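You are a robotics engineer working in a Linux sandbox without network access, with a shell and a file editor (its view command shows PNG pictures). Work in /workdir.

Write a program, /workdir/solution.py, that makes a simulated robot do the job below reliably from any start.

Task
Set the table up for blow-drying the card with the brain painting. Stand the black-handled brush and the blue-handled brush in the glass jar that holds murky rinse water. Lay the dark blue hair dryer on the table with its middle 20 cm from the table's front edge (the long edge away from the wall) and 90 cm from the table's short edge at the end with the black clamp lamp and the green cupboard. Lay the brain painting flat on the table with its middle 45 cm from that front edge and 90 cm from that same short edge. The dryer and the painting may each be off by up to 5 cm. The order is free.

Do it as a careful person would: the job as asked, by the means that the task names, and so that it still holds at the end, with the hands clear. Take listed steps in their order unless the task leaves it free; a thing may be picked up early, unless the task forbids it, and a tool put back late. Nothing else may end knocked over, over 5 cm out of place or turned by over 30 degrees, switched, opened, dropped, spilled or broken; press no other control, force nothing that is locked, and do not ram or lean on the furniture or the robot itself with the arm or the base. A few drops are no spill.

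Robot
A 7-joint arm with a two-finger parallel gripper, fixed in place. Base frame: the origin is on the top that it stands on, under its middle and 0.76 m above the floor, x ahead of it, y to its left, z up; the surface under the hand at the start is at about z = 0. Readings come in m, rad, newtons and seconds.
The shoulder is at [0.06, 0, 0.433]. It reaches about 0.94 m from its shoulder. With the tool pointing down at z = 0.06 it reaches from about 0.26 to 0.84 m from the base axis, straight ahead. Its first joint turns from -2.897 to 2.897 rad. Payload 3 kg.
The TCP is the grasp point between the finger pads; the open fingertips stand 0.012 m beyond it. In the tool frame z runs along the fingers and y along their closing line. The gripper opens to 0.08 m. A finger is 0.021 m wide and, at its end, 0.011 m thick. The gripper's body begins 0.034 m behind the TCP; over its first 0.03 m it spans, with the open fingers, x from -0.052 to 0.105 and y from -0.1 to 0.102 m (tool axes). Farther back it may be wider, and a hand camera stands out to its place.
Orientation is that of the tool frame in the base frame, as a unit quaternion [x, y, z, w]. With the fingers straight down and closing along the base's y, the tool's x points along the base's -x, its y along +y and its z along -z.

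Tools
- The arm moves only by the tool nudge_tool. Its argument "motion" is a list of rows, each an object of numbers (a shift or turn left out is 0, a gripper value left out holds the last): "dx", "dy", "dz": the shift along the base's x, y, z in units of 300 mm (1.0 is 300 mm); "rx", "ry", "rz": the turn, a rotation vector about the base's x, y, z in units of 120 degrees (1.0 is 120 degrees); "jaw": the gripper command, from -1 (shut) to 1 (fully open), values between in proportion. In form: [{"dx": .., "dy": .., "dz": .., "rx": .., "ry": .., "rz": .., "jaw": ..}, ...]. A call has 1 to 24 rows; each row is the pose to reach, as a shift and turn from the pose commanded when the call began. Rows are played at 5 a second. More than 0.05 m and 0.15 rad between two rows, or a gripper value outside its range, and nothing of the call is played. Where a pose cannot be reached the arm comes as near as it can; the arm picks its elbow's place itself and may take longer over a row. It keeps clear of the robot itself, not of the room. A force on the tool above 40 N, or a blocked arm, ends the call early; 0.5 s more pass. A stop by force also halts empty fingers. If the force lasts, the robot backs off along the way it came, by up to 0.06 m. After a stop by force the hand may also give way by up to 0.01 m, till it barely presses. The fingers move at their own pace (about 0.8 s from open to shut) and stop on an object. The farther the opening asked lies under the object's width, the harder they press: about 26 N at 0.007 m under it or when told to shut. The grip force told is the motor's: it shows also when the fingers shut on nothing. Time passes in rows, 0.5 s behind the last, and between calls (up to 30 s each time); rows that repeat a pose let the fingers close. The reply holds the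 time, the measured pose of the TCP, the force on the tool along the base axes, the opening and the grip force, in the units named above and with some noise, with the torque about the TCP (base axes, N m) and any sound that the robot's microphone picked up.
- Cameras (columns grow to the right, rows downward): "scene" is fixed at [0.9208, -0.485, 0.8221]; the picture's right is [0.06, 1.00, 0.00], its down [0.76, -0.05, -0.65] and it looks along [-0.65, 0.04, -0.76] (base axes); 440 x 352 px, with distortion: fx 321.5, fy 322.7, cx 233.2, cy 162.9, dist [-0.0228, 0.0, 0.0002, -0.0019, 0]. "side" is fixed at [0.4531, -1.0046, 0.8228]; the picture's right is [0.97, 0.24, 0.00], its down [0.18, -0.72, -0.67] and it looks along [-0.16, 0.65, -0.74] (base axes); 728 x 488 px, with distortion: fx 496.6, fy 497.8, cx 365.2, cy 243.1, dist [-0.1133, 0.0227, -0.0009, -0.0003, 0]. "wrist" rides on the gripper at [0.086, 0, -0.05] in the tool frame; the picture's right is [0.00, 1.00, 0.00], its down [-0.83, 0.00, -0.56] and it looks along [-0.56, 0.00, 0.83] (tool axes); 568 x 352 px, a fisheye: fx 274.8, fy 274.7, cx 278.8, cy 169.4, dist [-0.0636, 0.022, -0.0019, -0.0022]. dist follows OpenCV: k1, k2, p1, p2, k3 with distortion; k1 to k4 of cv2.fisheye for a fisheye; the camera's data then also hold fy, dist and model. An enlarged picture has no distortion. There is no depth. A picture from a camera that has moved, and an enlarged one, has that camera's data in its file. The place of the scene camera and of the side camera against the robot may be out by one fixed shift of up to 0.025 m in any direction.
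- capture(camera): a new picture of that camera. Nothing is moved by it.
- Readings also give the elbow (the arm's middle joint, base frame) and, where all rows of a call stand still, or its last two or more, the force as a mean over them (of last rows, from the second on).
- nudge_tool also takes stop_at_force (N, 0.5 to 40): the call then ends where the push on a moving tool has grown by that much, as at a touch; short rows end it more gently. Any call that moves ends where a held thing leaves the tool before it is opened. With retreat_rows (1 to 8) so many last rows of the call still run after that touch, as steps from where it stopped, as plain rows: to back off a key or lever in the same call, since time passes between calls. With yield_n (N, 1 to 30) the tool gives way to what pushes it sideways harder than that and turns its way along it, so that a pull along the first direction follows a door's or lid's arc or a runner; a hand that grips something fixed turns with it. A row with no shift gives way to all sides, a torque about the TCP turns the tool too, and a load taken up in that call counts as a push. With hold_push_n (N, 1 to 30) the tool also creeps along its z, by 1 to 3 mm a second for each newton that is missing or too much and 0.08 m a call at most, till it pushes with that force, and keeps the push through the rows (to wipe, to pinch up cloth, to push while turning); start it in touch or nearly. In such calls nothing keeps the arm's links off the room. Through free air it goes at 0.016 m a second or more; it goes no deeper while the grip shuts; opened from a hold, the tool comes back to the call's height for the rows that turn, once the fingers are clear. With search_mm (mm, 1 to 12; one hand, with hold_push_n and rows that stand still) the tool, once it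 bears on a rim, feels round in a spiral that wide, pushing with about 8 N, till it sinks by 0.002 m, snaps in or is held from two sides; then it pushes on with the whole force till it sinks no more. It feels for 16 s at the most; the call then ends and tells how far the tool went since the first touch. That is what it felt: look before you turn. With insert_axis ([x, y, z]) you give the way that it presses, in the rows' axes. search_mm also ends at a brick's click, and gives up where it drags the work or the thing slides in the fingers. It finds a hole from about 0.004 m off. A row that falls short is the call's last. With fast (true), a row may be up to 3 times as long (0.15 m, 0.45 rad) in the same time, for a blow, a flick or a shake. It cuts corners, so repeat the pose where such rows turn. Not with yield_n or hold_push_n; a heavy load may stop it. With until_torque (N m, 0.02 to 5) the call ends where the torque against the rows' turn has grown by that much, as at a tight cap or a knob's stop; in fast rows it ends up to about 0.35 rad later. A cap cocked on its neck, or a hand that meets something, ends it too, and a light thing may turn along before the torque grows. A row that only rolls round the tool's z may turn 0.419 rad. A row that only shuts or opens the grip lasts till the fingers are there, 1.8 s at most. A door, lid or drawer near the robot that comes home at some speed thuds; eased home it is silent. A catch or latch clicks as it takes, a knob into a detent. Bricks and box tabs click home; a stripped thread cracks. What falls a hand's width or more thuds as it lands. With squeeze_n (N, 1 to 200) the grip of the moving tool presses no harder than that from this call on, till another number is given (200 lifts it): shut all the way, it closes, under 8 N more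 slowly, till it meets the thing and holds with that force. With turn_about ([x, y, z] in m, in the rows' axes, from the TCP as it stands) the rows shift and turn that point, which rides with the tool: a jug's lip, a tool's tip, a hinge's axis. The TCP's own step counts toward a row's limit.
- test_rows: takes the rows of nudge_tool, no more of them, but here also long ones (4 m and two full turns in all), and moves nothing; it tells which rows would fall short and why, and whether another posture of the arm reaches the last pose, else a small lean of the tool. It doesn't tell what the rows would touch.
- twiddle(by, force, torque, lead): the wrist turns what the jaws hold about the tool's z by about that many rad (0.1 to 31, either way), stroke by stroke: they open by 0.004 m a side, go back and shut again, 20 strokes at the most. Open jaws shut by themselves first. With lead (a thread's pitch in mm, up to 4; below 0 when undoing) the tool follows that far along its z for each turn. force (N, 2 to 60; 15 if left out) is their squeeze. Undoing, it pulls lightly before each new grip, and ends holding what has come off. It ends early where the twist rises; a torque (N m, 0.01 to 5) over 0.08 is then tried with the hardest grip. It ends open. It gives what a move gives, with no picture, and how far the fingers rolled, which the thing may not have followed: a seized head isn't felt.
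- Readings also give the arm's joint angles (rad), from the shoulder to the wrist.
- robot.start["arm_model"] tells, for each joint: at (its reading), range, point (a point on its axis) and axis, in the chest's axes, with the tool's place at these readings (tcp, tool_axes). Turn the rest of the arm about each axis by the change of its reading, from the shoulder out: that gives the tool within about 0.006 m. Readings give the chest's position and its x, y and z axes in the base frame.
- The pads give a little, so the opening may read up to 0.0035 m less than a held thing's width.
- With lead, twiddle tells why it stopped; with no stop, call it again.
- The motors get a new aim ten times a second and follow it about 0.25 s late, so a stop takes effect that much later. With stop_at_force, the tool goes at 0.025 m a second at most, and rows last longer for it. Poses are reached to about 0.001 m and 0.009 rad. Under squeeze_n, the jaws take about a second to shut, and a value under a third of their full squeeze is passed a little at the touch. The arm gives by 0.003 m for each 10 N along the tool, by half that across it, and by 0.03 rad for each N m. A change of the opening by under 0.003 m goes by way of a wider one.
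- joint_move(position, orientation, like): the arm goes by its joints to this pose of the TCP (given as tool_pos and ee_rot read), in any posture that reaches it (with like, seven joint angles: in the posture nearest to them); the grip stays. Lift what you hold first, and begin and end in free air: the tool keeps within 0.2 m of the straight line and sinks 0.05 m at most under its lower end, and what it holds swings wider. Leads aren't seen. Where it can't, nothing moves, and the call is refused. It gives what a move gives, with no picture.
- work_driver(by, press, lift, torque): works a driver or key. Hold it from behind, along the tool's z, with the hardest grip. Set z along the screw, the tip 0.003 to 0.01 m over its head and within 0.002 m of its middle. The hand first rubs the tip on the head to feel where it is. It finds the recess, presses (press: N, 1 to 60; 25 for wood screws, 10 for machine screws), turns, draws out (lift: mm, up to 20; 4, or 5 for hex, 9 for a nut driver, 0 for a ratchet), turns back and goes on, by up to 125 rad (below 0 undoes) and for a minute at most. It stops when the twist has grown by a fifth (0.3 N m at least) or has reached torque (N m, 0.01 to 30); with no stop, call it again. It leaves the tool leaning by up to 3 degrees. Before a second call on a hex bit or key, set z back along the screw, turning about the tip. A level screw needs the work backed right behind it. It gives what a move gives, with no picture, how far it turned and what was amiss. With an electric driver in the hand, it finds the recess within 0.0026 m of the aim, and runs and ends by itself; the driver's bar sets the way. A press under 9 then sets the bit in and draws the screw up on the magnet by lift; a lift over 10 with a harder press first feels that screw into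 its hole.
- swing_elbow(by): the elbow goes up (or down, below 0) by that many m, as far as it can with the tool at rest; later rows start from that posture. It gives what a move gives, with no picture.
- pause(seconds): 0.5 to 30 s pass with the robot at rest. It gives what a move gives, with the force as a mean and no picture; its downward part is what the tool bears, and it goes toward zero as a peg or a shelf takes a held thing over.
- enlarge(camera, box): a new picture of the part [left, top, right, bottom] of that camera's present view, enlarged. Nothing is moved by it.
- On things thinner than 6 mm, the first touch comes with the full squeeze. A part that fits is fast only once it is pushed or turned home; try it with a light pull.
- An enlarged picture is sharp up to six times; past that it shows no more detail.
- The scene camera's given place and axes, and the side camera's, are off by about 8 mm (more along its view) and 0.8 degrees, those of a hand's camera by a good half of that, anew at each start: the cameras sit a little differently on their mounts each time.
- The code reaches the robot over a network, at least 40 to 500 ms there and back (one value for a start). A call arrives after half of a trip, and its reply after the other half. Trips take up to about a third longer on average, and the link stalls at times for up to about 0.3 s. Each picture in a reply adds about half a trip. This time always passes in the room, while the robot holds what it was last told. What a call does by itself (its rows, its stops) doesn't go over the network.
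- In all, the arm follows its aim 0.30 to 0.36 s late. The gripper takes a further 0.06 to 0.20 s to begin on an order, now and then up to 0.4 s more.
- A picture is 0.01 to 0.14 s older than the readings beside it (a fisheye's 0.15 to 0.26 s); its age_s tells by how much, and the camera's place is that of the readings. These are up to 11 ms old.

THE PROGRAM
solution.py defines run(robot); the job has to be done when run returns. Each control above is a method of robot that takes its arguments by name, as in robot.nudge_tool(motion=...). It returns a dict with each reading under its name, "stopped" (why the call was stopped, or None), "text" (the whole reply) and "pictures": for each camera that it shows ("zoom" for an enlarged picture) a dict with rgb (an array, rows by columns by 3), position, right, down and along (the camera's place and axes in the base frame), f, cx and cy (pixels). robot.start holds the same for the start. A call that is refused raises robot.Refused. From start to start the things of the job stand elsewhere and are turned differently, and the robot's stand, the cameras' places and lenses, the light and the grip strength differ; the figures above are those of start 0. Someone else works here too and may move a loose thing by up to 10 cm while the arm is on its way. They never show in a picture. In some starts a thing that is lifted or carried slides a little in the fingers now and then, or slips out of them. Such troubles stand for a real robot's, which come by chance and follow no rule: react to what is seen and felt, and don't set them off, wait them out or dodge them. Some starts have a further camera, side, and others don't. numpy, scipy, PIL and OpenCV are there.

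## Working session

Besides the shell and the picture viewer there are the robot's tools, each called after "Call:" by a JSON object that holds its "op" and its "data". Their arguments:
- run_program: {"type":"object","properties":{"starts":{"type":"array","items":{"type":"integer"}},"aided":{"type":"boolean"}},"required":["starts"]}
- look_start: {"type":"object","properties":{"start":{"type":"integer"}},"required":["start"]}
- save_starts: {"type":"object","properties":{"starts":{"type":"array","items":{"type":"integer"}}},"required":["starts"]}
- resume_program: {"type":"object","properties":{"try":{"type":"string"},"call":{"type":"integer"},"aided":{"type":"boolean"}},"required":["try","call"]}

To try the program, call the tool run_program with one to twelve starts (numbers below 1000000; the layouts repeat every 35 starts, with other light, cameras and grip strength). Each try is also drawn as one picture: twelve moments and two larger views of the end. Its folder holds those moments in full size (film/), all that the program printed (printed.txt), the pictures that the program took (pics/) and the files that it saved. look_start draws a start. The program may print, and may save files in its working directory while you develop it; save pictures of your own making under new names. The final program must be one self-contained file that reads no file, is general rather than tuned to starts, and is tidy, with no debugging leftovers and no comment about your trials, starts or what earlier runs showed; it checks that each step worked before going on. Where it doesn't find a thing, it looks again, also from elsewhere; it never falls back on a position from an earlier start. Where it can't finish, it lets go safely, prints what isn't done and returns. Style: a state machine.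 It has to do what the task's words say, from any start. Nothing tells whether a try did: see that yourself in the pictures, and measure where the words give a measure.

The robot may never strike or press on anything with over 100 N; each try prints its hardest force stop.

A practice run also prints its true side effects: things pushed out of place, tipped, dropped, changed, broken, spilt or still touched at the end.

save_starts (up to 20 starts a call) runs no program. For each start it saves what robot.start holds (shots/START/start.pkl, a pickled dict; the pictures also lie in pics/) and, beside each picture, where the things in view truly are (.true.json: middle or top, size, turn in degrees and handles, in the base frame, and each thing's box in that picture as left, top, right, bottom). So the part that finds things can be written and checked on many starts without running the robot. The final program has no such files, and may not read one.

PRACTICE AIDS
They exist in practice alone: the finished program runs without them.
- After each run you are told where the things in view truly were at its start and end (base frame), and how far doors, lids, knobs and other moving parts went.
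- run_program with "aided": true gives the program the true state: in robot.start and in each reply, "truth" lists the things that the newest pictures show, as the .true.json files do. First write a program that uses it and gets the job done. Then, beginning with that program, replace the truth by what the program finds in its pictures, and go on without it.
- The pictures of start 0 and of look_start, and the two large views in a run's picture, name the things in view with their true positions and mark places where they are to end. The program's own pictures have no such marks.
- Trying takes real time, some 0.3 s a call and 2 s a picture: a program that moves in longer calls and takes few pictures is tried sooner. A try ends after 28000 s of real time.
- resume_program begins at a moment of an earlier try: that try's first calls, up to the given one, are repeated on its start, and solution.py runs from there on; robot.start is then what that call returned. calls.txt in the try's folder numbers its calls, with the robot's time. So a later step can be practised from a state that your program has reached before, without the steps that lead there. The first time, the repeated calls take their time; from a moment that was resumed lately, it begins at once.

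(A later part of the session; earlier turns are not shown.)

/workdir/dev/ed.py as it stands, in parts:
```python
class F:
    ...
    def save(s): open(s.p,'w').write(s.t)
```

Call:
{"op": "run_program", "data": {"starts": [608,622,623,624,627,629,633,637,641,643,646]}}

```text
start 608: the program ran to its end; ended at 524 s after 331 calls; force stops 0; side effects: none; picture: runs/087_start608/film.png
truly, at the start (base frame, m): flat brush middle [0.287, -0.457, 0.004], turned -29.0 degrees; rinse water jar middle [-0.008, -0.388, 0.053], turned -29.0 degrees; round brush middle [0.32, -0.612, 0.004], turned -70.0 degrees; hair dryer middle [0.532, -0.442, 0.071], turned 123.0 degrees; work table front strip top [0.265, -0.654, 0.0], turned -45.0 degrees; brain painting middle [0.557, -0.32, 0.001]; paint-stained table middle top [0.438, -0.368, 0.0], turned -45.0 degrees; black lamp head middle [0.442, -0.039, 0.422], turned to -0.0 degrees (shut -25.0, open 40.0); dryer heat switch middle [0.527, -0.375, 0.078], slid to 0.016 (shut 0.0, open 0.016); dryer speed switch middle [0.513, -0.389, 0.074], slid to 0.0 (shut 0.0, open 0.016); dryer filter lid middle [0.414, -0.384, 0.047], turned to -0.0 degrees (shut 0.0, open 110.0); cool shot button middle [0.509, -0.419, 0.052], slid to -0.0 (shut 0.0, open 0.004); white lamp head middle [0.846, -0.311, 0.442], turned to -0.0 degrees (shut -25.0, open 40.0); burnt sienna paint pan middle [0.57, -0.178, 0.008], turned -43.0 degrees; sap green paint pan middle [0.552, -0.161, 0.008], turned -43.0 degrees; lamp black paint pan middle [0.588, -0.195, 0.008], turned -43.0 degrees
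truly, at the end (base frame, m): flat brush middle [-0.022, -0.379, 0.087], turned -18.0 degrees; rinse water jar middle [-0.008, -0.388, 0.053], turned -29.0 degrees; round brush middle [-0.026, -0.387, 0.082], turned -13.0 degrees; hair dryer middle [0.396, -0.693, 0.048], turned 22.0 degrees; work table front strip top [0.265, -0.654, 0.0], turned -45.0 degrees; brain painting middle [0.57, -0.494, 0.001]; paint-stained table middle top [0.438, -0.368, 0.0], turned -45.0 degrees
truly, parts that move: black lamp head turns from -25 (shut) to 40 (open) degrees: -0 at the start, -0 to -0 on the way, -0 at the end; dryer heat switch slides from 0 (shut) to 16 (open) mm: 16 at the start, 16 to 16 on the way, 16 at the end; dryer speed switch slides from 0 (shut) to 16 (open) mm: 0 at the start, 0 to 0 on the way, 0 at the end; dryer filter lid turns from 0 (shut) to 110 (open) degrees: -0 at the start, -0 to -0 on the way, -0 at the end; cool shot button slides from 0 (shut) to 4 (open) mm: -0 at the start, -0 to -0 on the way, -0 at the end; white lamp head turns from -25 (shut) to 40 (open) degrees: -0 at the start, -0 to -0 on the way, -0 at the end
GRASP_BRUSH: a motion ended early (stopped in row 9: the held thing left the tool; the commanded pose is now the measured one)
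Done.

start 622: the program ran to its end; ended at 508 s after 255 calls; force stops 0; side effects: none; picture: runs/087_start622/film.png
truly, at the start (base frame, m): flat brush middle [0.4, -0.339, 0.004], turned -158.0 degrees; rinse water jar middle [0.088, -0.549, 0.053], turned -173.0 degrees; round brush middle [0.228, -0.665, 0.004], turned 101.0 degrees; hair dryer middle [0.627, -0.506, 0.046], turned 128.0 degrees; work table front strip top [0.265, -0.654, 0.0], turned -45.0 degrees; brain painting middle [0.553, -0.32, 0.001]; paint-stained table middle top [0.438, -0.368, 0.0], turned -45.0 degrees; black lamp head middle [0.442, -0.039, 0.422], turned to -0.0 degrees (shut -25.0, open 40.0); bottle cap middle [0.728, -0.014, 0.099], turned -30.0 degrees; bottle cap middle [0.781, -0.067, 0.099], turned -44.0 degrees; bottle cap middle [0.675, 0.039, 0.099], turned -30.0 degrees; white lamp head middle [0.846, -0.311, 0.442], turned to -0.0 degrees (shut -25.0, open 40.0); black paint bottle middle [0.728, -0.014, 0.052], turned -30.0 degrees; red oxide paint bottle middle [0.781, -0.067, 0.052], turned -44.0 degrees; speckled paint box lid middle [0.636, -0.083, 0.009], turned to 180.0 degrees (shut 0.0, open 180.0); grey paint pan middle [0.612, -0.169, 0.008], turned -43.0 degrees
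truly, at the end (base frame, m): flat brush middle [0.096, -0.533, 0.087], turned -142.0 degrees; rinse water jar middle [0.088, -0.549, 0.053], turned -173.0 degrees; round brush middle [0.105, -0.539, 0.083], turned -143.0 degrees; hair dryer middle [0.398, -0.676, 0.046], turned 56.0 degrees; work table front strip top [0.265, -0.654, 0.0], turned -45.0 degrees; brain painting middle [0.568, -0.493, 0.001]; paint-stained table middle top [0.438, -0.368, 0.0], turned -45.0 degrees; dryer filter lid middle [0.402, -0.543, 0.047], turned to -0.0 degrees (shut 0.0, open 110.0); cool shot button middle [0.405, -0.642, 0.031], slid to -0.0 (shut 0.0, open 0.004); dryer speed switch middle [0.439, -0.638, 0.045], slid to -0.0 (shut 0.0, open 0.016)
truly, parts that move: black lamp head turns from -25 (shut) to 40 (open) degrees: -0 at the start, -0 to -0 on the way, -0 at the end; white lamp head turns from -25 (shut) to 40 (open) degrees: -0 at the start, -0 to -0 on the way, -0 at the end; speckled paint box lid turns from 0 (shut) to 180 (open) degrees: 180 at the start, 180 to 180 on the way, 180 at the end; dryer filter lid turns from 0 (shut) to 110 (open) degrees: -0 at the start, -0 to -0 on the way, -0 at the end; dryer speed switch slides from 0 (shut) to 16 (open) mm: -0 at the start, -0 to -0 on the way, -0 at the end; cool shot button slides from 0 (shut) to 4 (open) mm: -0 at the start, -0 to -0 on the way, -0 at the end; dryer heat switch slides from 0 (shut) to 16 (open) mm: 16 at the start, 16 to 16 on the way, 16 at the end
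Done.

start 623: the program ran to its end; ended at 759 s after 439 calls; force stops 0; side effects: none; picture: runs/087_start623/film.png
truly, at the start (base frame, m): flat brush middle [0.25, -0.405, 0.004], turned 106.0 degrees; rinse water jar middle [-0.009, -0.426, 0.053], turned -6.0 degrees; round brush middle [0.181, -0.597, 0.004], turned -128.0 degrees; hair dryer middle [0.58, -0.512, 0.046], turned 122.0 degrees; work table front strip top [0.265, -0.654, 0.0], turned -45.0 degrees; brain painting middle [0.553, -0.32, 0.001]; paint-stained table middle top [0.439, -0.368, 0.0], turned -45.0 degrees; white lamp head middle [0.846, -0.311, 0.442], turned to -0.0 degrees (shut -25.0, open 40.0); black lamp head middle [0.442, -0.039, 0.422], turned to -0.0 degrees (shut -25.0, open 40.0); bottle cap middle [0.781, -0.067, 0.099], turned -44.0 degrees; bottle cap middle [0.728, -0.014, 0.099], turned -30.0 degrees; bottle cap middle [0.675, 0.039, 0.099], turned -30.0 degrees; turquoise paint pan middle [0.648, -0.202, 0.008], turned -43.0 degrees; grey paint pan middle [0.612, -0.168, 0.008], turned -43.0 degrees; lime green paint pan middle [0.666, -0.219, 0.008], turned -43.0 degrees; viridian paint pan middle [0.623, -0.228, 0.008], turned -43.0 degrees
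truly, at the end (base frame, m): flat brush middle [-0.006, -0.444, 0.087], turned 126.0 degrees; rinse water jar middle [-0.009, -0.426, 0.053], turned -6.0 degrees; round brush middle [0.002, -0.441, 0.082], turned 123.0 degrees; hair dryer middle [0.397, -0.671, 0.046], turned 101.0 degrees; work table front strip top [0.265, -0.654, 0.0], turned -45.0 degrees; brain painting middle [0.566, -0.491, 0.001]; paint-stained table middle top [0.439, -0.368, 0.0], turned -45.0 degrees
truly, parts that move: white lamp head turns from -25 (shut) to 40 (open) degrees: -0 at the start, -0 to -0 on the way, -0 at the end; black lamp head turns from -25 (shut) to 40 (open) degrees: -0 at the start, -0 to -0 on the way, -0 at the end; dryer filter lid turns from 0 (shut) to 110 (open) degrees: -0 at the start, -0 to -0 on the way, -0 at the end; dryer speed switch slides from 0 (shut) to 16 (open) mm: -0 at the start, -0 to -0 on the way, -0 at the end; cool shot button slides from 0 (shut) to 4 (open) mm: -0 at the start, -0 to -0 on the way, -0 at the end; dryer heat switch slides from 0 (shut) to 16 (open) mm: 16 at the start, 16 to 16 on the way, 16 at the end
GRASP_BRUSH: the fingers have not closed on the blue-handled brush
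Done.

start 624: the program ran to its end; ended at 419 s after 271 calls; force stops 0; side effects: none; picture: runs/087_start624/film.png
truly, at the start (base frame, m): flat brush middle [0.329, -0.443, 0.004], turned -48.0 degrees; rinse water jar middle [0.141, -0.472, 0.053], turned -104.0 degrees; round brush middle [0.25, -0.767, 0.004], turned -18.0 degrees; hair dryer middle [0.586, -0.486, 0.046], turned -48.0 degrees; work table front strip top [0.265, -0.654, 0.0], turned -45.0 degrees; brain painting middle [0.553, -0.32, 0.001]; paint-stained table middle top [0.439, -0.368, 0.0], turned -45.0 degrees; dryer heat switch middle [0.6, -0.551, 0.041], slid to 0.016 (shut 0.0, open 0.016); dryer speed switch middle [0.612, -0.535, 0.045], slid to -0.0 (shut 0.0, open 0.016); cool shot button middle [0.616, -0.501, 0.031], slid to -0.0 (shut 0.0, open 0.004)
truly, at the end (base frame, m): flat brush middle [0.136, -0.49, 0.088], turned 41.0 degrees; rinse water jar middle [0.141, -0.472, 0.053], turned -104.0 degrees; round brush middle [0.133, -0.478, 0.076], turned 52.0 degrees; hair dryer middle [0.389, -0.677, 0.046], turned 21.0 degrees; work table front strip top [0.265, -0.654, 0.0], turned -45.0 degrees; brain painting middle [0.57, -0.495, 0.001]; paint-stained table middle top [0.439, -0.368, 0.0], turned -45.0 degrees; dryer filter lid middle [0.468, -0.57, 0.047], turned to -0.0 degrees (shut 0.0, open 110.0); cool shot button middle [0.414, -0.654, 0.031], slid to -0.0 (shut 0.0, open 0.004); dryer speed switch middle [0.445, -0.669, 0.045], slid to -0.0 (shut 0.0, open 0.016)
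truly, parts that move: dryer heat switch slides from 0 (shut) to 16 (open) mm: 16 at the start, 16 to 16 on the way, 16 at the end; dryer speed switch slides from 0 (shut) to 16 (open) mm: -0 at the start, -0 to -0 on the way, -0 at the end; cool shot button slides from 0 (shut) to 4 (open) mm: -0 at the start, -0 to -0 on the way, -0 at the end; black lamp head turns from -25 (shut) to 40 (open) degrees: -0 at the start, -0 to -0 on the way, -0 at the end; dryer filter lid turns from 0 (shut) to 110 (open) degrees: -0 at the start, -0 to -0 on the way, -0 at the end; white lamp head turns from -25 (shut) to 40 (open) degrees: -0 at the start, -0 to -0 on the way, -0 at the end
Done.

start 627: the program ran to its end; ended at 524 s after 330 calls; force stops 0; side effects: none; picture: runs/087_start627/film.png
truly, at the start (base frame, m): flat brush middle [0.294, -0.333, 0.004], turned -13.0 degrees; rinse water jar middle [0.012, -0.523, 0.053], turned 155.0 degrees; round brush middle [0.184, -0.67, 0.004], turned -84.0 degrees; hair dryer middle [0.529, -0.579, 0.046], turned 64.0 degrees; work table front strip top [0.265, -0.654, 0.0], turned -45.0 degrees; brain painting middle [0.553, -0.32, 0.001]; paint-stained table middle top [0.439, -0.368, 0.0], turned -45.0 degrees; black lamp head middle [0.442, -0.039, 0.422], turned to -0.0 degrees (shut -25.0, open 40.0); bottle cap middle [0.675, 0.039, 0.099], turned -30.0 degrees; bottle cap middle [0.728, -0.014, 0.099], turned -30.0 degrees; white lamp head middle [0.846, -0.311, 0.442], turned to -0.0 degrees (shut -25.0, open 40.0); bottle cap middle [0.781, -0.067, 0.099], turned -44.0 degrees; cobalt blue paint pan middle [0.54, -0.102, 0.008], turned -43.0 degrees; magenta paint pan middle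 [0.558, -0.118, 0.008], turned -43.0 degrees; crimson paint pan middle [0.576, -0.135, 0.008], turned -43.0 degrees; indigo paint pan middle [0.516, -0.128, 0.008], turned -43.0 degrees
truly, at the end (base frame, m): flat brush middle [-0.006, -0.521, 0.087], turned 10.0 degrees; rinse water jar middle [0.012, -0.523, 0.053], turned 155.0 degrees; round brush middle [-0.006, -0.528, 0.082], turned 12.0 degrees; hair dryer middle [0.37, -0.684, 0.046], turned 13.0 degrees; work table front strip top [0.265, -0.654, 0.0], turned -45.0 degrees; brain painting middle [0.566, -0.492, 0.001]; paint-stained table middle top [0.439, -0.368, 0.0], turned -45.0 degrees
truly, parts that move: black lamp head turns from -25 (shut) to 40 (open) degrees: -0 at the start, -0 to -0 on the way, -0 at the end; white lamp head turns from -25 (shut) to 40 (open) degrees: -0 at the start, -0 to -0 on the way, -0 at the end; dryer filter lid turns from 0 (shut) to 110 (open) degrees: -0 at the start, -0 to -0 on the way, -0 at the end; cool shot button slides from 0 (shut) to 4 (open) mm: -0 at the start, -0 to -0 on the way, -0 at the end; dryer speed switch slides from 0 (shut) to 16 (open) mm: -0 at the start, -0 to -0 on the way, -0 at the end; dryer heat switch slides from 0 (shut) to 16 (open) mm: 16 at the start, 16 to 16 on the way, 16 at the end
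GRASP_BRUSH: the fingers have not closed on the black-handled brush
LAY_DRYER: a motion ended early (stopped in row 7: the held thing left the tool; the commanded pose is now the measured one)
Done.

start 629: the program ran to its end; ended at 474 s after 263 calls; force stops 0; side effects: none; picture: runs/087_start629/film.png
truly, at the start (base frame, m): flat brush middle [0.357, -0.459, 0.004], turned -126.0 degrees; rinse water jar middle [0.02, -0.338, 0.053], turned 105.0 degrees; round brush middle [0.111, -0.479, 0.004], turned 24.0 degrees; hair dryer middle [0.656, -0.53, 0.046], turned 45.0 degrees; work table front strip top [0.265, -0.654, 0.0], turned -45.0 degrees; brain painting middle [0.553, -0.32, 0.001]; paint-stained table middle top [0.439, -0.368, 0.0], turned -45.0 degrees; black lamp head middle [0.442, -0.039, 0.422], turned to -0.0 degrees (shut -25.0, open 40.0)
truly, at the end (base frame, m): flat brush middle [0.011, -0.324, 0.086], turned -69.0 degrees; rinse water jar middle [0.02, -0.338, 0.053], turned 105.0 degrees; round brush middle [0.001, -0.328, 0.084], turned -22.0 degrees; hair dryer middle [0.398, -0.673, 0.046], turned 40.0 degrees; work table front strip top [0.265, -0.654, 0.0], turned -45.0 degrees; brain painting middle [0.564, -0.497, 0.001]; paint-stained table middle top [0.439, -0.368, 0.0], turned -45.0 degrees
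truly, parts that move: black lamp head turns from -25 (shut) to 40 (open) degrees: -0 at the start, -0 to -0 on the way, -0 at the end; dryer filter lid turns from 0 (shut) to 110 (open) degrees: -0 at the start, -0 to -0 on the way, -0 at the end; cool shot button slides from 0 (shut) to 4 (open) mm: -0 at the start, -0 to -0 on the way, -0 at the end; dryer speed switch slides from 0 (shut) to 16 (open) mm: -0 at the start, -0 to -0 on the way, -0 at the end; dryer heat switch slides from 0 (shut) to 16 (open) mm: 16 at the start, 16 to 16 on the way, 16 at the end; white lamp head turns from -25 (shut) to 40 (open) degrees: -0 at the start, -0 to -0 on the way, -0 at the end
Done.

start 633: the program ran to its end; ended at 598 s after 379 calls; force stops 0; side effects: none; picture: runs/087_start633/film.png
truly, at the start (base frame, m): flat brush middle [0.343, -0.337, 0.004], turned 119.0 degrees; rinse water jar middle [0.027, -0.511, 0.053], turned -161.0 degrees; round brush middle [0.248, -0.673, 0.004], turned 106.0 degrees; hair dryer middle [0.553, -0.605, 0.046], turned -130.0 degrees; work table front strip top [0.265, -0.654, 0.0], turned -45.0 degrees; brain painting middle [0.553, -0.32, 0.001]; paint-stained table middle top [0.439, -0.368, 0.0], turned -45.0 degrees; white lamp head middle [0.846, -0.311, 0.442], turned to -0.0 degrees (shut -25.0, open 40.0); black lamp head middle [0.442, -0.039, 0.422], turned to -0.0 degrees (shut -25.0, open 40.0); bottle cap middle [0.781, -0.067, 0.099], turned -44.0 degrees; bottle cap middle [0.728, -0.014, 0.099], turned -30.0 degrees; viridian paint pan middle [0.623, -0.228, 0.008], turned -43.0 degrees; olive green paint pan middle [0.641, -0.244, 0.008], turned -43.0 degrees; turquoise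 paint pan middle [0.648, -0.202, 0.008], turned -43.0 degrees; lime green paint pan middle [0.666, -0.219, 0.008], turned -43.0 degrees; yellow ochre paint pan middle [0.659, -0.261, 0.008], turned -43.0 degrees
truly, at the end (base frame, m): flat brush middle [0.037, -0.524, 0.086], turned 119.0 degrees; rinse water jar middle [0.027, -0.511, 0.053], turned -161.0 degrees; round brush middle [0.032, -0.534, 0.086], turned 134.0 degrees; hair dryer middle [0.386, -0.676, 0.047], turned -24.0 degrees; work table front strip top [0.265, -0.654, 0.0], turned -45.0 degrees; brain painting middle [0.571, -0.494, 0.001]; paint-stained table middle top [0.439, -0.368, 0.0], turned -45.0 degrees
truly, parts that move: white lamp head turns from -25 (shut) to 40 (open) degrees: -0 at the start, -0 to -0 on the way, -0 at the end; black lamp head turns from -25 (shut) to 40 (open) degrees: -0 at the start, -0 to -0 on the way, -0 at the end; dryer heat switch slides from 0 (shut) to 16 (open) mm: 16 at the start, 16 to 16 on the way, 16 at the end; dryer speed switch slides from 0 (shut) to 16 (open) mm: -0 at the start, -0 to -0 on the way, -0 at the end; cool shot button slides from 0 (shut) to 4 (open) mm: -0 at the start, -0 to -0 on the way, -0 at the end; dryer filter lid turns from 0 (shut) to 110 (open) degrees: -0 at the start, -0 to -0 on the way, -0 at the end
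Done.

start 637: the program ran to its end; ended at 521 s after 257 calls; force stops 0; side effects: none; picture: runs/087_start637/film.png
truly, at the start (base frame, m): flat brush middle [0.299, -0.383, 0.004], turned -179.0 degrees; rinse water jar middle [0.011, -0.429, 0.053], turned -6.0 degrees; round brush middle [0.245, -0.624, 0.004], turned 79.0 degrees; hair dryer middle [0.561, -0.725, 0.046], turned 49.0 degrees; work table front strip top [0.265, -0.654, 0.0], turned -45.0 degrees; brain painting middle [0.553, -0.32, 0.001]; paint-stained table middle top [0.438, -0.368, 0.0], turned -45.0 degrees; black lamp head middle [0.442, -0.039, 0.422], turned to -0.0 degrees (shut -25.0, open 40.0)
truly, at the end (base frame, m): flat brush middle [0.03, -0.432, 0.089], turned 142.0 degrees; rinse water jar middle [0.011, -0.429, 0.053], turned -6.0 degrees; round brush middle [0.029, -0.442, 0.085], turned 151.0 degrees; hair dryer middle [0.405, -0.677, 0.046], turned 52.0 degrees; work table front strip top [0.265, -0.654, 0.0], turned -45.0 degrees; brain painting middle [0.571, -0.491, 0.001]; paint-stained table middle top [0.438, -0.368, 0.0], turned -45.0 degrees
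truly, parts that move: black lamp head turns from -25 (shut) to 40 (open) degrees: -0 at the start, -0 to -0 on the way, -0 at the end; dryer filter lid turns from 0 (shut) to 110 (open) degrees: -0 at the start, -0 to -0 on the way, -0 at the end; dryer speed switch slides from 0 (shut) to 16 (open) mm: -0 at the start, -0 to -0 on the way, -0 at the end; dryer heat switch slides from 0 (shut) to 16 (open) mm: 16 at the start, 16 to 16 on the way, 16 at the end; cool shot button slides from 0 (shut) to 4 (open) mm: -0 at the start, -0 to -0 on the way, -0 at the end
Done.

start 641: the program ran to its end; ended at 553 s after 314 calls; force stops 0; side effects: none; picture: runs/087_start641/film.png
truly, at the start (base frame, m): flat brush middle [0.39, -0.564, 0.004], turned -28.0 degrees; rinse water jar middle [0.052, -0.39, 0.053], turned 49.0 degrees; round brush middle [0.128, -0.597, 0.004], turned 52.0 degrees; hair dryer middle [0.533, -0.433, 0.046], turned -124.0 degrees; work table front strip top [0.265, -0.654, 0.0], turned -45.0 degrees; brain painting middle [0.553, -0.32, 0.001]; paint-stained table middle top [0.439, -0.368, 0.0], turned -45.0 degrees; black lamp head middle [0.442, -0.039, 0.422], turned to -0.0 degrees (shut -25.0, open 40.0); indigo paint pan middle [0.516, -0.128, 0.008], turned -43.0 degrees; violet paint pan middle [0.534, -0.144, 0.008], turned -43.0 degrees; sap green paint pan middle [0.552, -0.161, 0.008], turned -43.0 degrees; white lamp head middle [0.846, -0.311, 0.442], turned to -0.0 degrees (shut -25.0, open 40.0); burnt sienna paint pan middle [0.57, -0.178, 0.008], turned -43.0 degrees; speckled paint box middle [0.561, -0.165, 0.009], turned -43.0 degrees; cobalt blue paint pan middle [0.54, -0.102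, 0.008], turned -43.0 degrees; magenta paint pan middle [0.558, -0.118, 0.008], turned -43.0 degrees
truly, at the end (base frame, m): flat brush middle [0.035, -0.384, 0.087], turned -49.0 degrees; rinse water jar middle [0.052, -0.39, 0.053], turned 49.0 degrees; round brush middle [0.038, -0.375, 0.084], turned -45.0 degrees; hair dryer middle [0.401, -0.678, 0.046], turned 4.0 degrees; work table front strip top [0.265, -0.654, 0.0], turned -45.0 degrees; brain painting middle [0.567, -0.494, 0.001]; paint-stained table middle top [0.439, -0.368, 0.0], turned -45.0 degrees
truly, parts that move: black lamp head turns from -25 (shut) to 40 (open) degrees: -0 at the start, -0 to -0 on the way, -0 at the end; white lamp head turns from -25 (shut) to 40 (open) degrees: -0 at the start, -0 to -0 on the way, -0 at the end; cool shot button slides from 0 (shut) to 4 (open) mm: -0 at the start, -0 to -0 on the way, -0 at the end; dryer filter lid turns from 0 (shut) to 110 (open) degrees: -0 at the start, -0 to -0 on the way, -0 at the end; dryer heat switch slides from 0 (shut) to 16 (open) mm: 16 at the start, 16 to 16 on the way, 16 at the end; dryer speed switch slides from 0 (shut) to 16 (open) mm: -0 at the start, -0 to -0 on the way, -0 at the end
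Done.

start 643: the program ran to its end; ended at 436 s after 257 calls; force stops 0; side effects: none; picture: runs/087_start643/film.png
truly, at the start (base frame, m): flat brush middle [0.287, -0.457, 0.004], turned -29.0 degrees; rinse water jar middle [-0.008, -0.388, 0.053], turned -29.0 degrees; round brush middle [0.32, -0.612, 0.004], turned -70.0 degrees; hair dryer middle [0.532, -0.442, 0.071], turned 123.0 degrees; work table front strip top [0.265, -0.654, 0.0], turned -45.0 degrees; brain painting middle [0.557, -0.319, 0.001]; paint-stained table middle top [0.439, -0.368, 0.0], turned -45.0 degrees; dryer filter lid middle [0.415, -0.383, 0.047], turned to -0.0 degrees (shut 0.0, open 110.0); dryer speed switch middle [0.513, -0.389, 0.074], slid to 0.0 (shut 0.0, open 0.016); dryer heat switch middle [0.528, -0.375, 0.078], slid to 0.016 (shut 0.0, open 0.016); black lamp head middle [0.442, -0.039, 0.422], turned to -0.0 degrees (shut -25.0, open 40.0)
truly, at the end (base frame, m): flat brush middle [-0.024, -0.394, 0.087], turned 1.0 degrees; rinse water jar middle [-0.008, -0.388, 0.053], turned -29.0 degrees; round brush middle [-0.027, -0.387, 0.083], turned -3.0 degrees; hair dryer middle [0.387, -0.678, 0.071], turned 50.0 degrees; work table front strip top [0.265, -0.654, 0.0], turned -45.0 degrees; brain painting middle [0.568, -0.492, 0.001]; paint-stained table middle top [0.439, -0.368, 0.0], turned -45.0 degrees
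truly, parts that move: dryer filter lid turns from 0 (shut) to 110 (open) degrees: -0 at the start, -0 to -0 on the way, -0 at the end; dryer speed switch slides from 0 (shut) to 16 (open) mm: 0 at the start, 0 to 0 on the way, 0 at the end; dryer heat switch slides from 0 (shut) to 16 (open) mm: 16 at the start, 16 to 16 on the way, 16 at the end; black lamp head turns from -25 (shut) to 40 (open) degrees: -0 at the start, -0 to -0 on the way, -0 at the end; cool shot button slides from 0 (shut) to 4 (open) mm: -0 at the start, -0 to -0 on the way, -0 at the end; white lamp head turns from -25 (shut) to 40 (open) degrees: -0 at the start, -0 to -0 on the way, -0 at the end
Done.

start 646: the program ran to its end; ended at 693 s after 379 calls; force stops 0; side effects: none; picture: runs/087_start646/film.png
truly, at the start (base frame, m): flat brush middle [0.309, 0.131, 0.004], turned -88.0 degrees; rinse water jar middle [0.241, -0.193, 0.053], turned 45.0 degrees; round brush middle [0.52, 0.175, 0.004], turned 45.0 degrees; hair dryer middle [0.502, 0.363, 0.046], turned 145.0 degrees; work table front strip top [0.513, 0.124, 0.0], turned 45.0 degrees; brain painting middle [0.179, 0.412, 0.001]; paint-stained table middle top [0.226, 0.297, 0.0], turned 45.0 degrees
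truly, at the end (base frame, m): flat brush middle [0.223, -0.191, 0.087], turned -33.0 degrees; rinse water jar middle [0.241, -0.193, 0.053], turned 45.0 degrees; round brush middle [0.226, -0.183, 0.081], turned -27.0 degrees; hair dryer middle [0.538, 0.253, 0.046], turned 129.0 degrees; work table front strip top [0.513, 0.124, 0.0], turned 45.0 degrees; brain painting middle [0.358, 0.424, 0.001]; paint-stained table middle top [0.226, 0.297, 0.0], turned 45.0 degrees
truly, parts that move: cool shot button slides from 0 (shut) to 4 (open) mm: -0 at the start, -0 to -0 on the way, -0 at the end; dryer speed switch slides from 0 (shut) to 16 (open) mm: -0 at the start, -0 to -0 on the way, -0 at the end; dryer filter lid turns from 0 (shut) to 110 (open) degrees: -0 at the start, -0 to -0 on the way, -0 at the end; dryer heat switch slides from 0 (shut) to 16 (open) mm: 16 at the start, 16 to 16 on the way, 16 at the end; white lamp head turns from -25 (shut) to 40 (open) degrees: -0 at the start, -0 to -0 on the way, -0 at the end; black lamp head turns from -25 (shut) to 40 (open) degrees: -0 at the start, -0 to -0 on the way, -0 at the end
GRASP_BRUSH: the hand has stopped short of its aim
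GRASP_BRUSH: a motion ended early (stopped in row 9: the held thing left the tool; the commanded pose is now the measured one)
Done.
```

View /workdir/runs/087_start643/film.png

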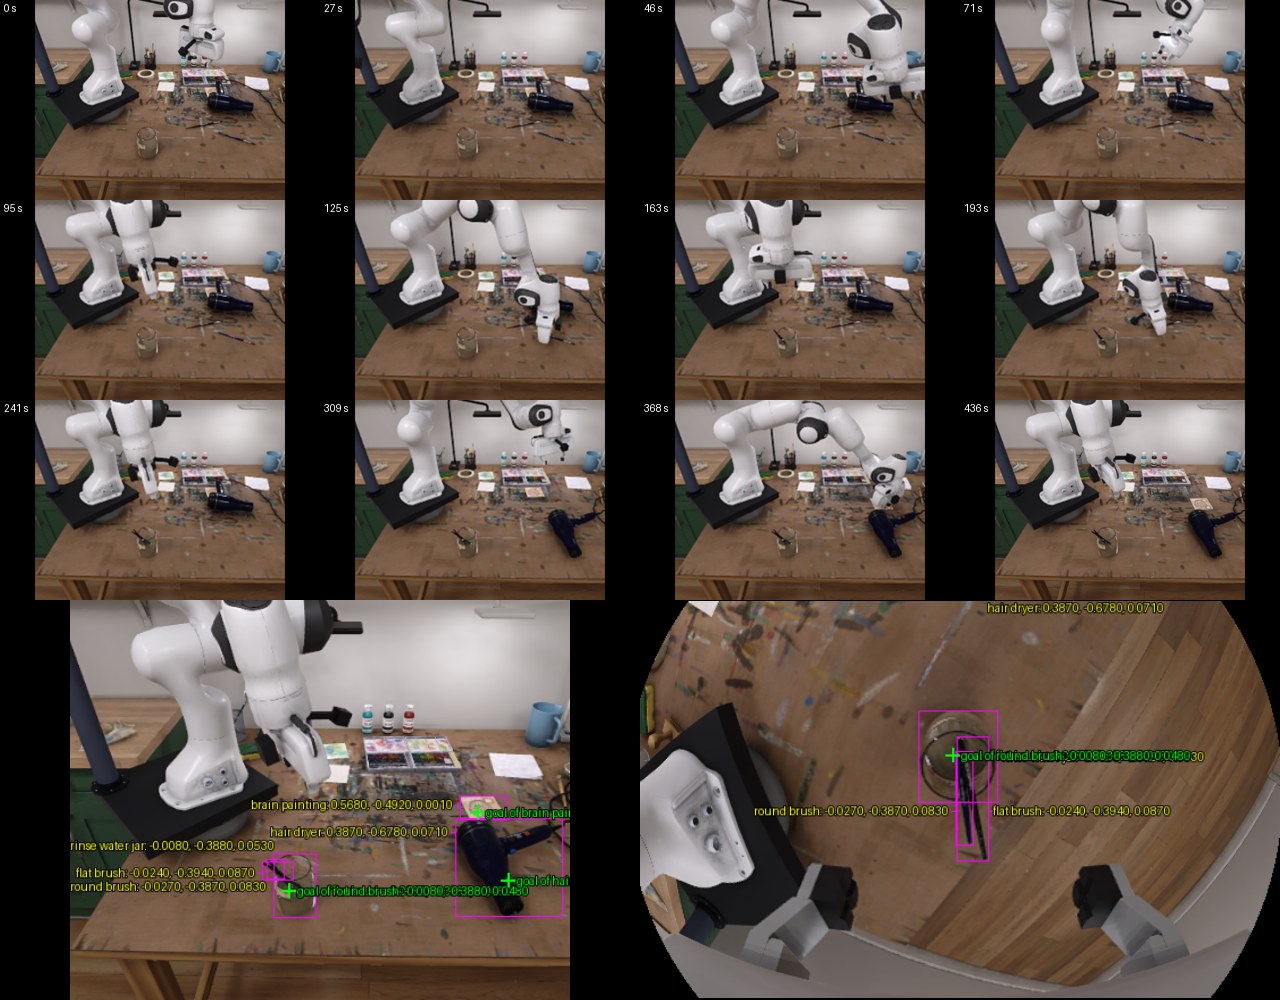

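```bash
cd /workdir && md5sum solution.py runs/087_start646/solution.py && grep -n -i "harness\|pickle\|open(\|truth\|/workdir\|debug\|todo\|start [0-9]\|layout\|trial" solution.py; grep -n "print(" solution.py; sed -n 1,22p solution.py; python3 - <<'E'
import numpy as np
from PIL import Image, ImageDraw
A=(np.array([.389,-.672]),np.array([.566,-.495])); B=(np.array([.531,.248]),np.array([.354,.424]))
R={608:(A,(.396,-.693),(.57,-.494)),622:(A,(.398,-.676),(.568,-.493)),623:(A,(.397,-.671),(.566,-.491)),624:(A,(.389,-.677),(.57,-.495)),627:(A,(.37,-.684),(.566,-.492)),629:(A,(.398,-.673),(.564,-.497)),633:(A,(.386,-.676),(.571,-.494)),637:(A,(.405,-.677),(.571,-.491)),641:(A,(.401,-.678),(.567,-.494)),643:(A,(.387,-.678),(.568,-.492)),646:(B,(.538,.253),(.358,.424))}
for k,(g,d,c) in R.items(): print(k,'dryer %.1f cm card %.1f cm'%(100*np.linalg.norm(g[0]-d),100*np.linalg.norm(g[1]-c)))
W=Image.new('RGB',(4*500,3*400))
for i,k in enumerate(R):
    im=Image.open(f'runs/087_start{k}/film.png').convert('RGB').crop((70,600,570,1000)); ImageDraw.Draw(im).text((4,4),str(k),fill='red'); W.paste(im,(i%4*500,i//4*400))
W.save('tmp/ends087.png')
E
```

```text
b63493226eb5c40f3589b297838825b9  solution.py
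b63493226eb5c40f3589b297838825b9  runs/087_start646/solution.py
217:def best_fit(score, trials, steps):
218:    """The best of the trials, refined on ever finer grids, and its score."""
219:    scores = np.concatenate([score(trials[i:i + 8000]) for i in range(0, len(trials), 8000)])
220:    best = trials[np.argsort(-scores)[:np.clip(len(trials) // 400, 20, 300)]]
223:        trials = best[:, None] + scale * steps
224:        scores = score(trials.reshape(-1, best.shape[1])).reshape(len(best), -1)
225:        best = trials[np.arange(len(best)), scores.argmax(1)]
359:    def match(trials):
360:        swing, offset, slide = trials.T
372:    trials = itertools.product(span(1.2, 0.03), span(0.006, 0.003), np.arange(0.02, brush.length, 0.008) - ahead)
373:    (swing, _, slide), score = best_fit(match, np.array(list(trials)), (0.015, 0.0015, 0.004))
381:    def axis(trials):
382:        foot = jar + np.column_stack([trials[:, :2], np.full(len(trials), 0.008)])
383:        return foot, unit(jar + np.column_stack([trials[:, 2:], np.full(len(trials), JAR_HEIGHT)]) - foot)
385:    def match(trials):
386:        foot, direction = axis(trials)
392:        inside = np.linalg.norm(trials.reshape(-1, 2, 2), axis=-1).max(1) < JAR_MOUTH
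396:    trials = np.hstack([np.repeat(feet, len(mouths), 0), np.tile(mouths, (len(feet), 1))])
397:    best, score = best_fit(match, trials, (0.006, 0.006, 0.002, 0.002))
1657:            print(f"{state.name}: {failure}")
1669:    print("Not done: " + "; ".join(remaining) if remaining else "Done.")
"""Sets the table up for blow-drying the brain painting.

A state machine finds the table's edges, surveys the table with the wrist camera, stands the two brushes in the jar,
lays the hair dryer at its place and slides the painting to its place. Each step is checked, and the job ends with a
survey that sees everything done.
"""
import itertools
from copy import copy
from dataclasses import dataclass, replace
from enum import Enum, auto
from functools import partial

import cv2
import numpy as np
from scipy.optimize import least_squares
from scipy.spatial.distance import cdist
from scipy.spatial.transform import Rotation

UP = np.array([0.0, 0.0, 1.0])
FLAT = np.array([1.0, 1.0, 0.0])
CIRCLE = np.radians(np.arange(0, 360, 15))
WOOD = np.array([125.0, 95.0, 71.0])
608 dryer 2.2 cm card 0.4 cm
622 dryer 1.0 cm card 0.3 cm
623 dryer 0.8 cm card 0.4 cm
624 dryer 0.5 cm card 0.4 cm
627 dryer 2.2 cm card 0.3 cm
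629 dryer 0.9 cm card 0.3 cm
633 dryer 0.5 cm card 0.5 cm
637 dryer 1.7 cm card 0.6 cm
641 dryer 1.3 cm card 0.1 cm
643 dryer 0.6 cm card 0.4 cm
646 dryer 0.9 cm card 0.4 cm
```

View /workdir/tmp/ends087.png

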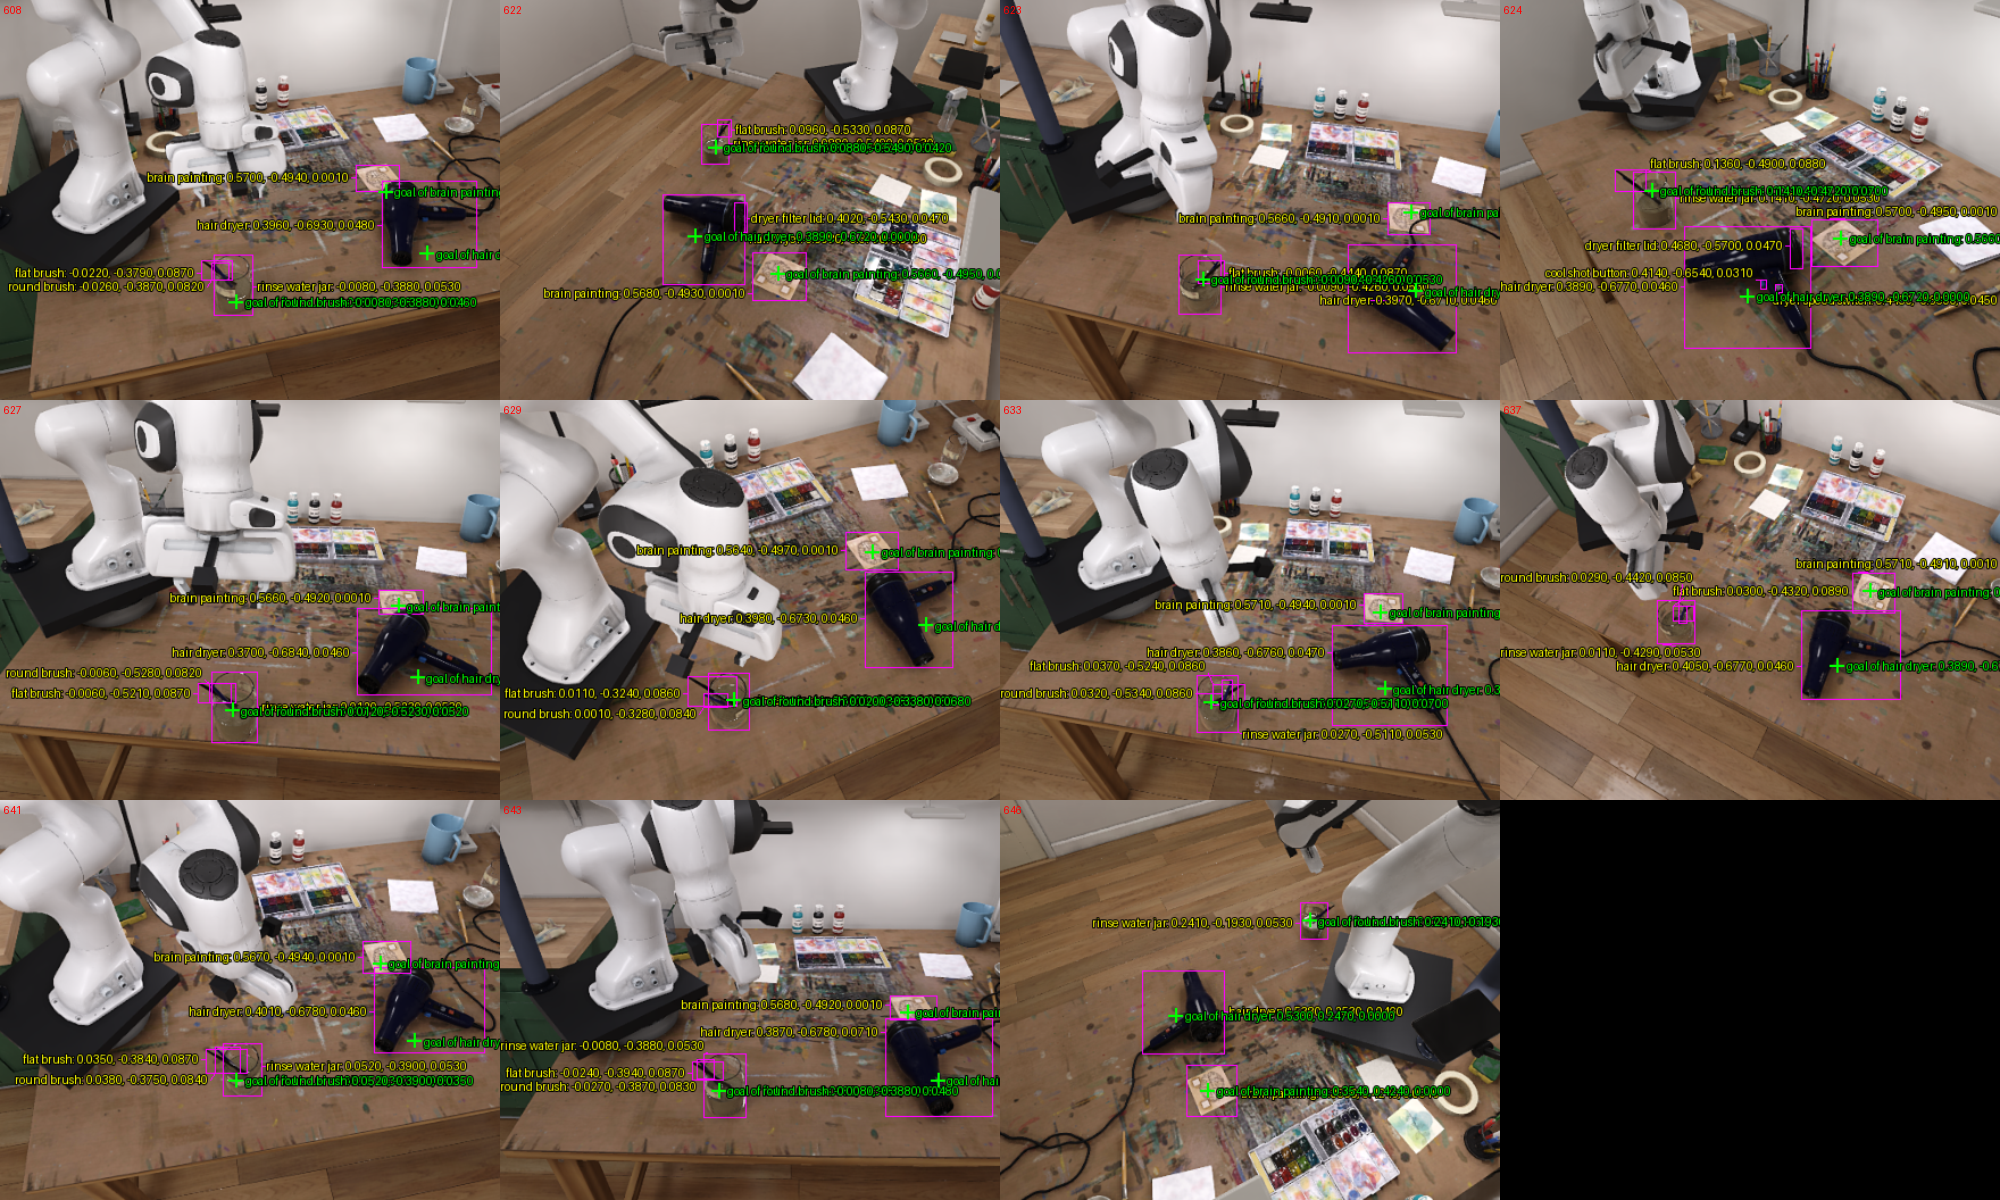

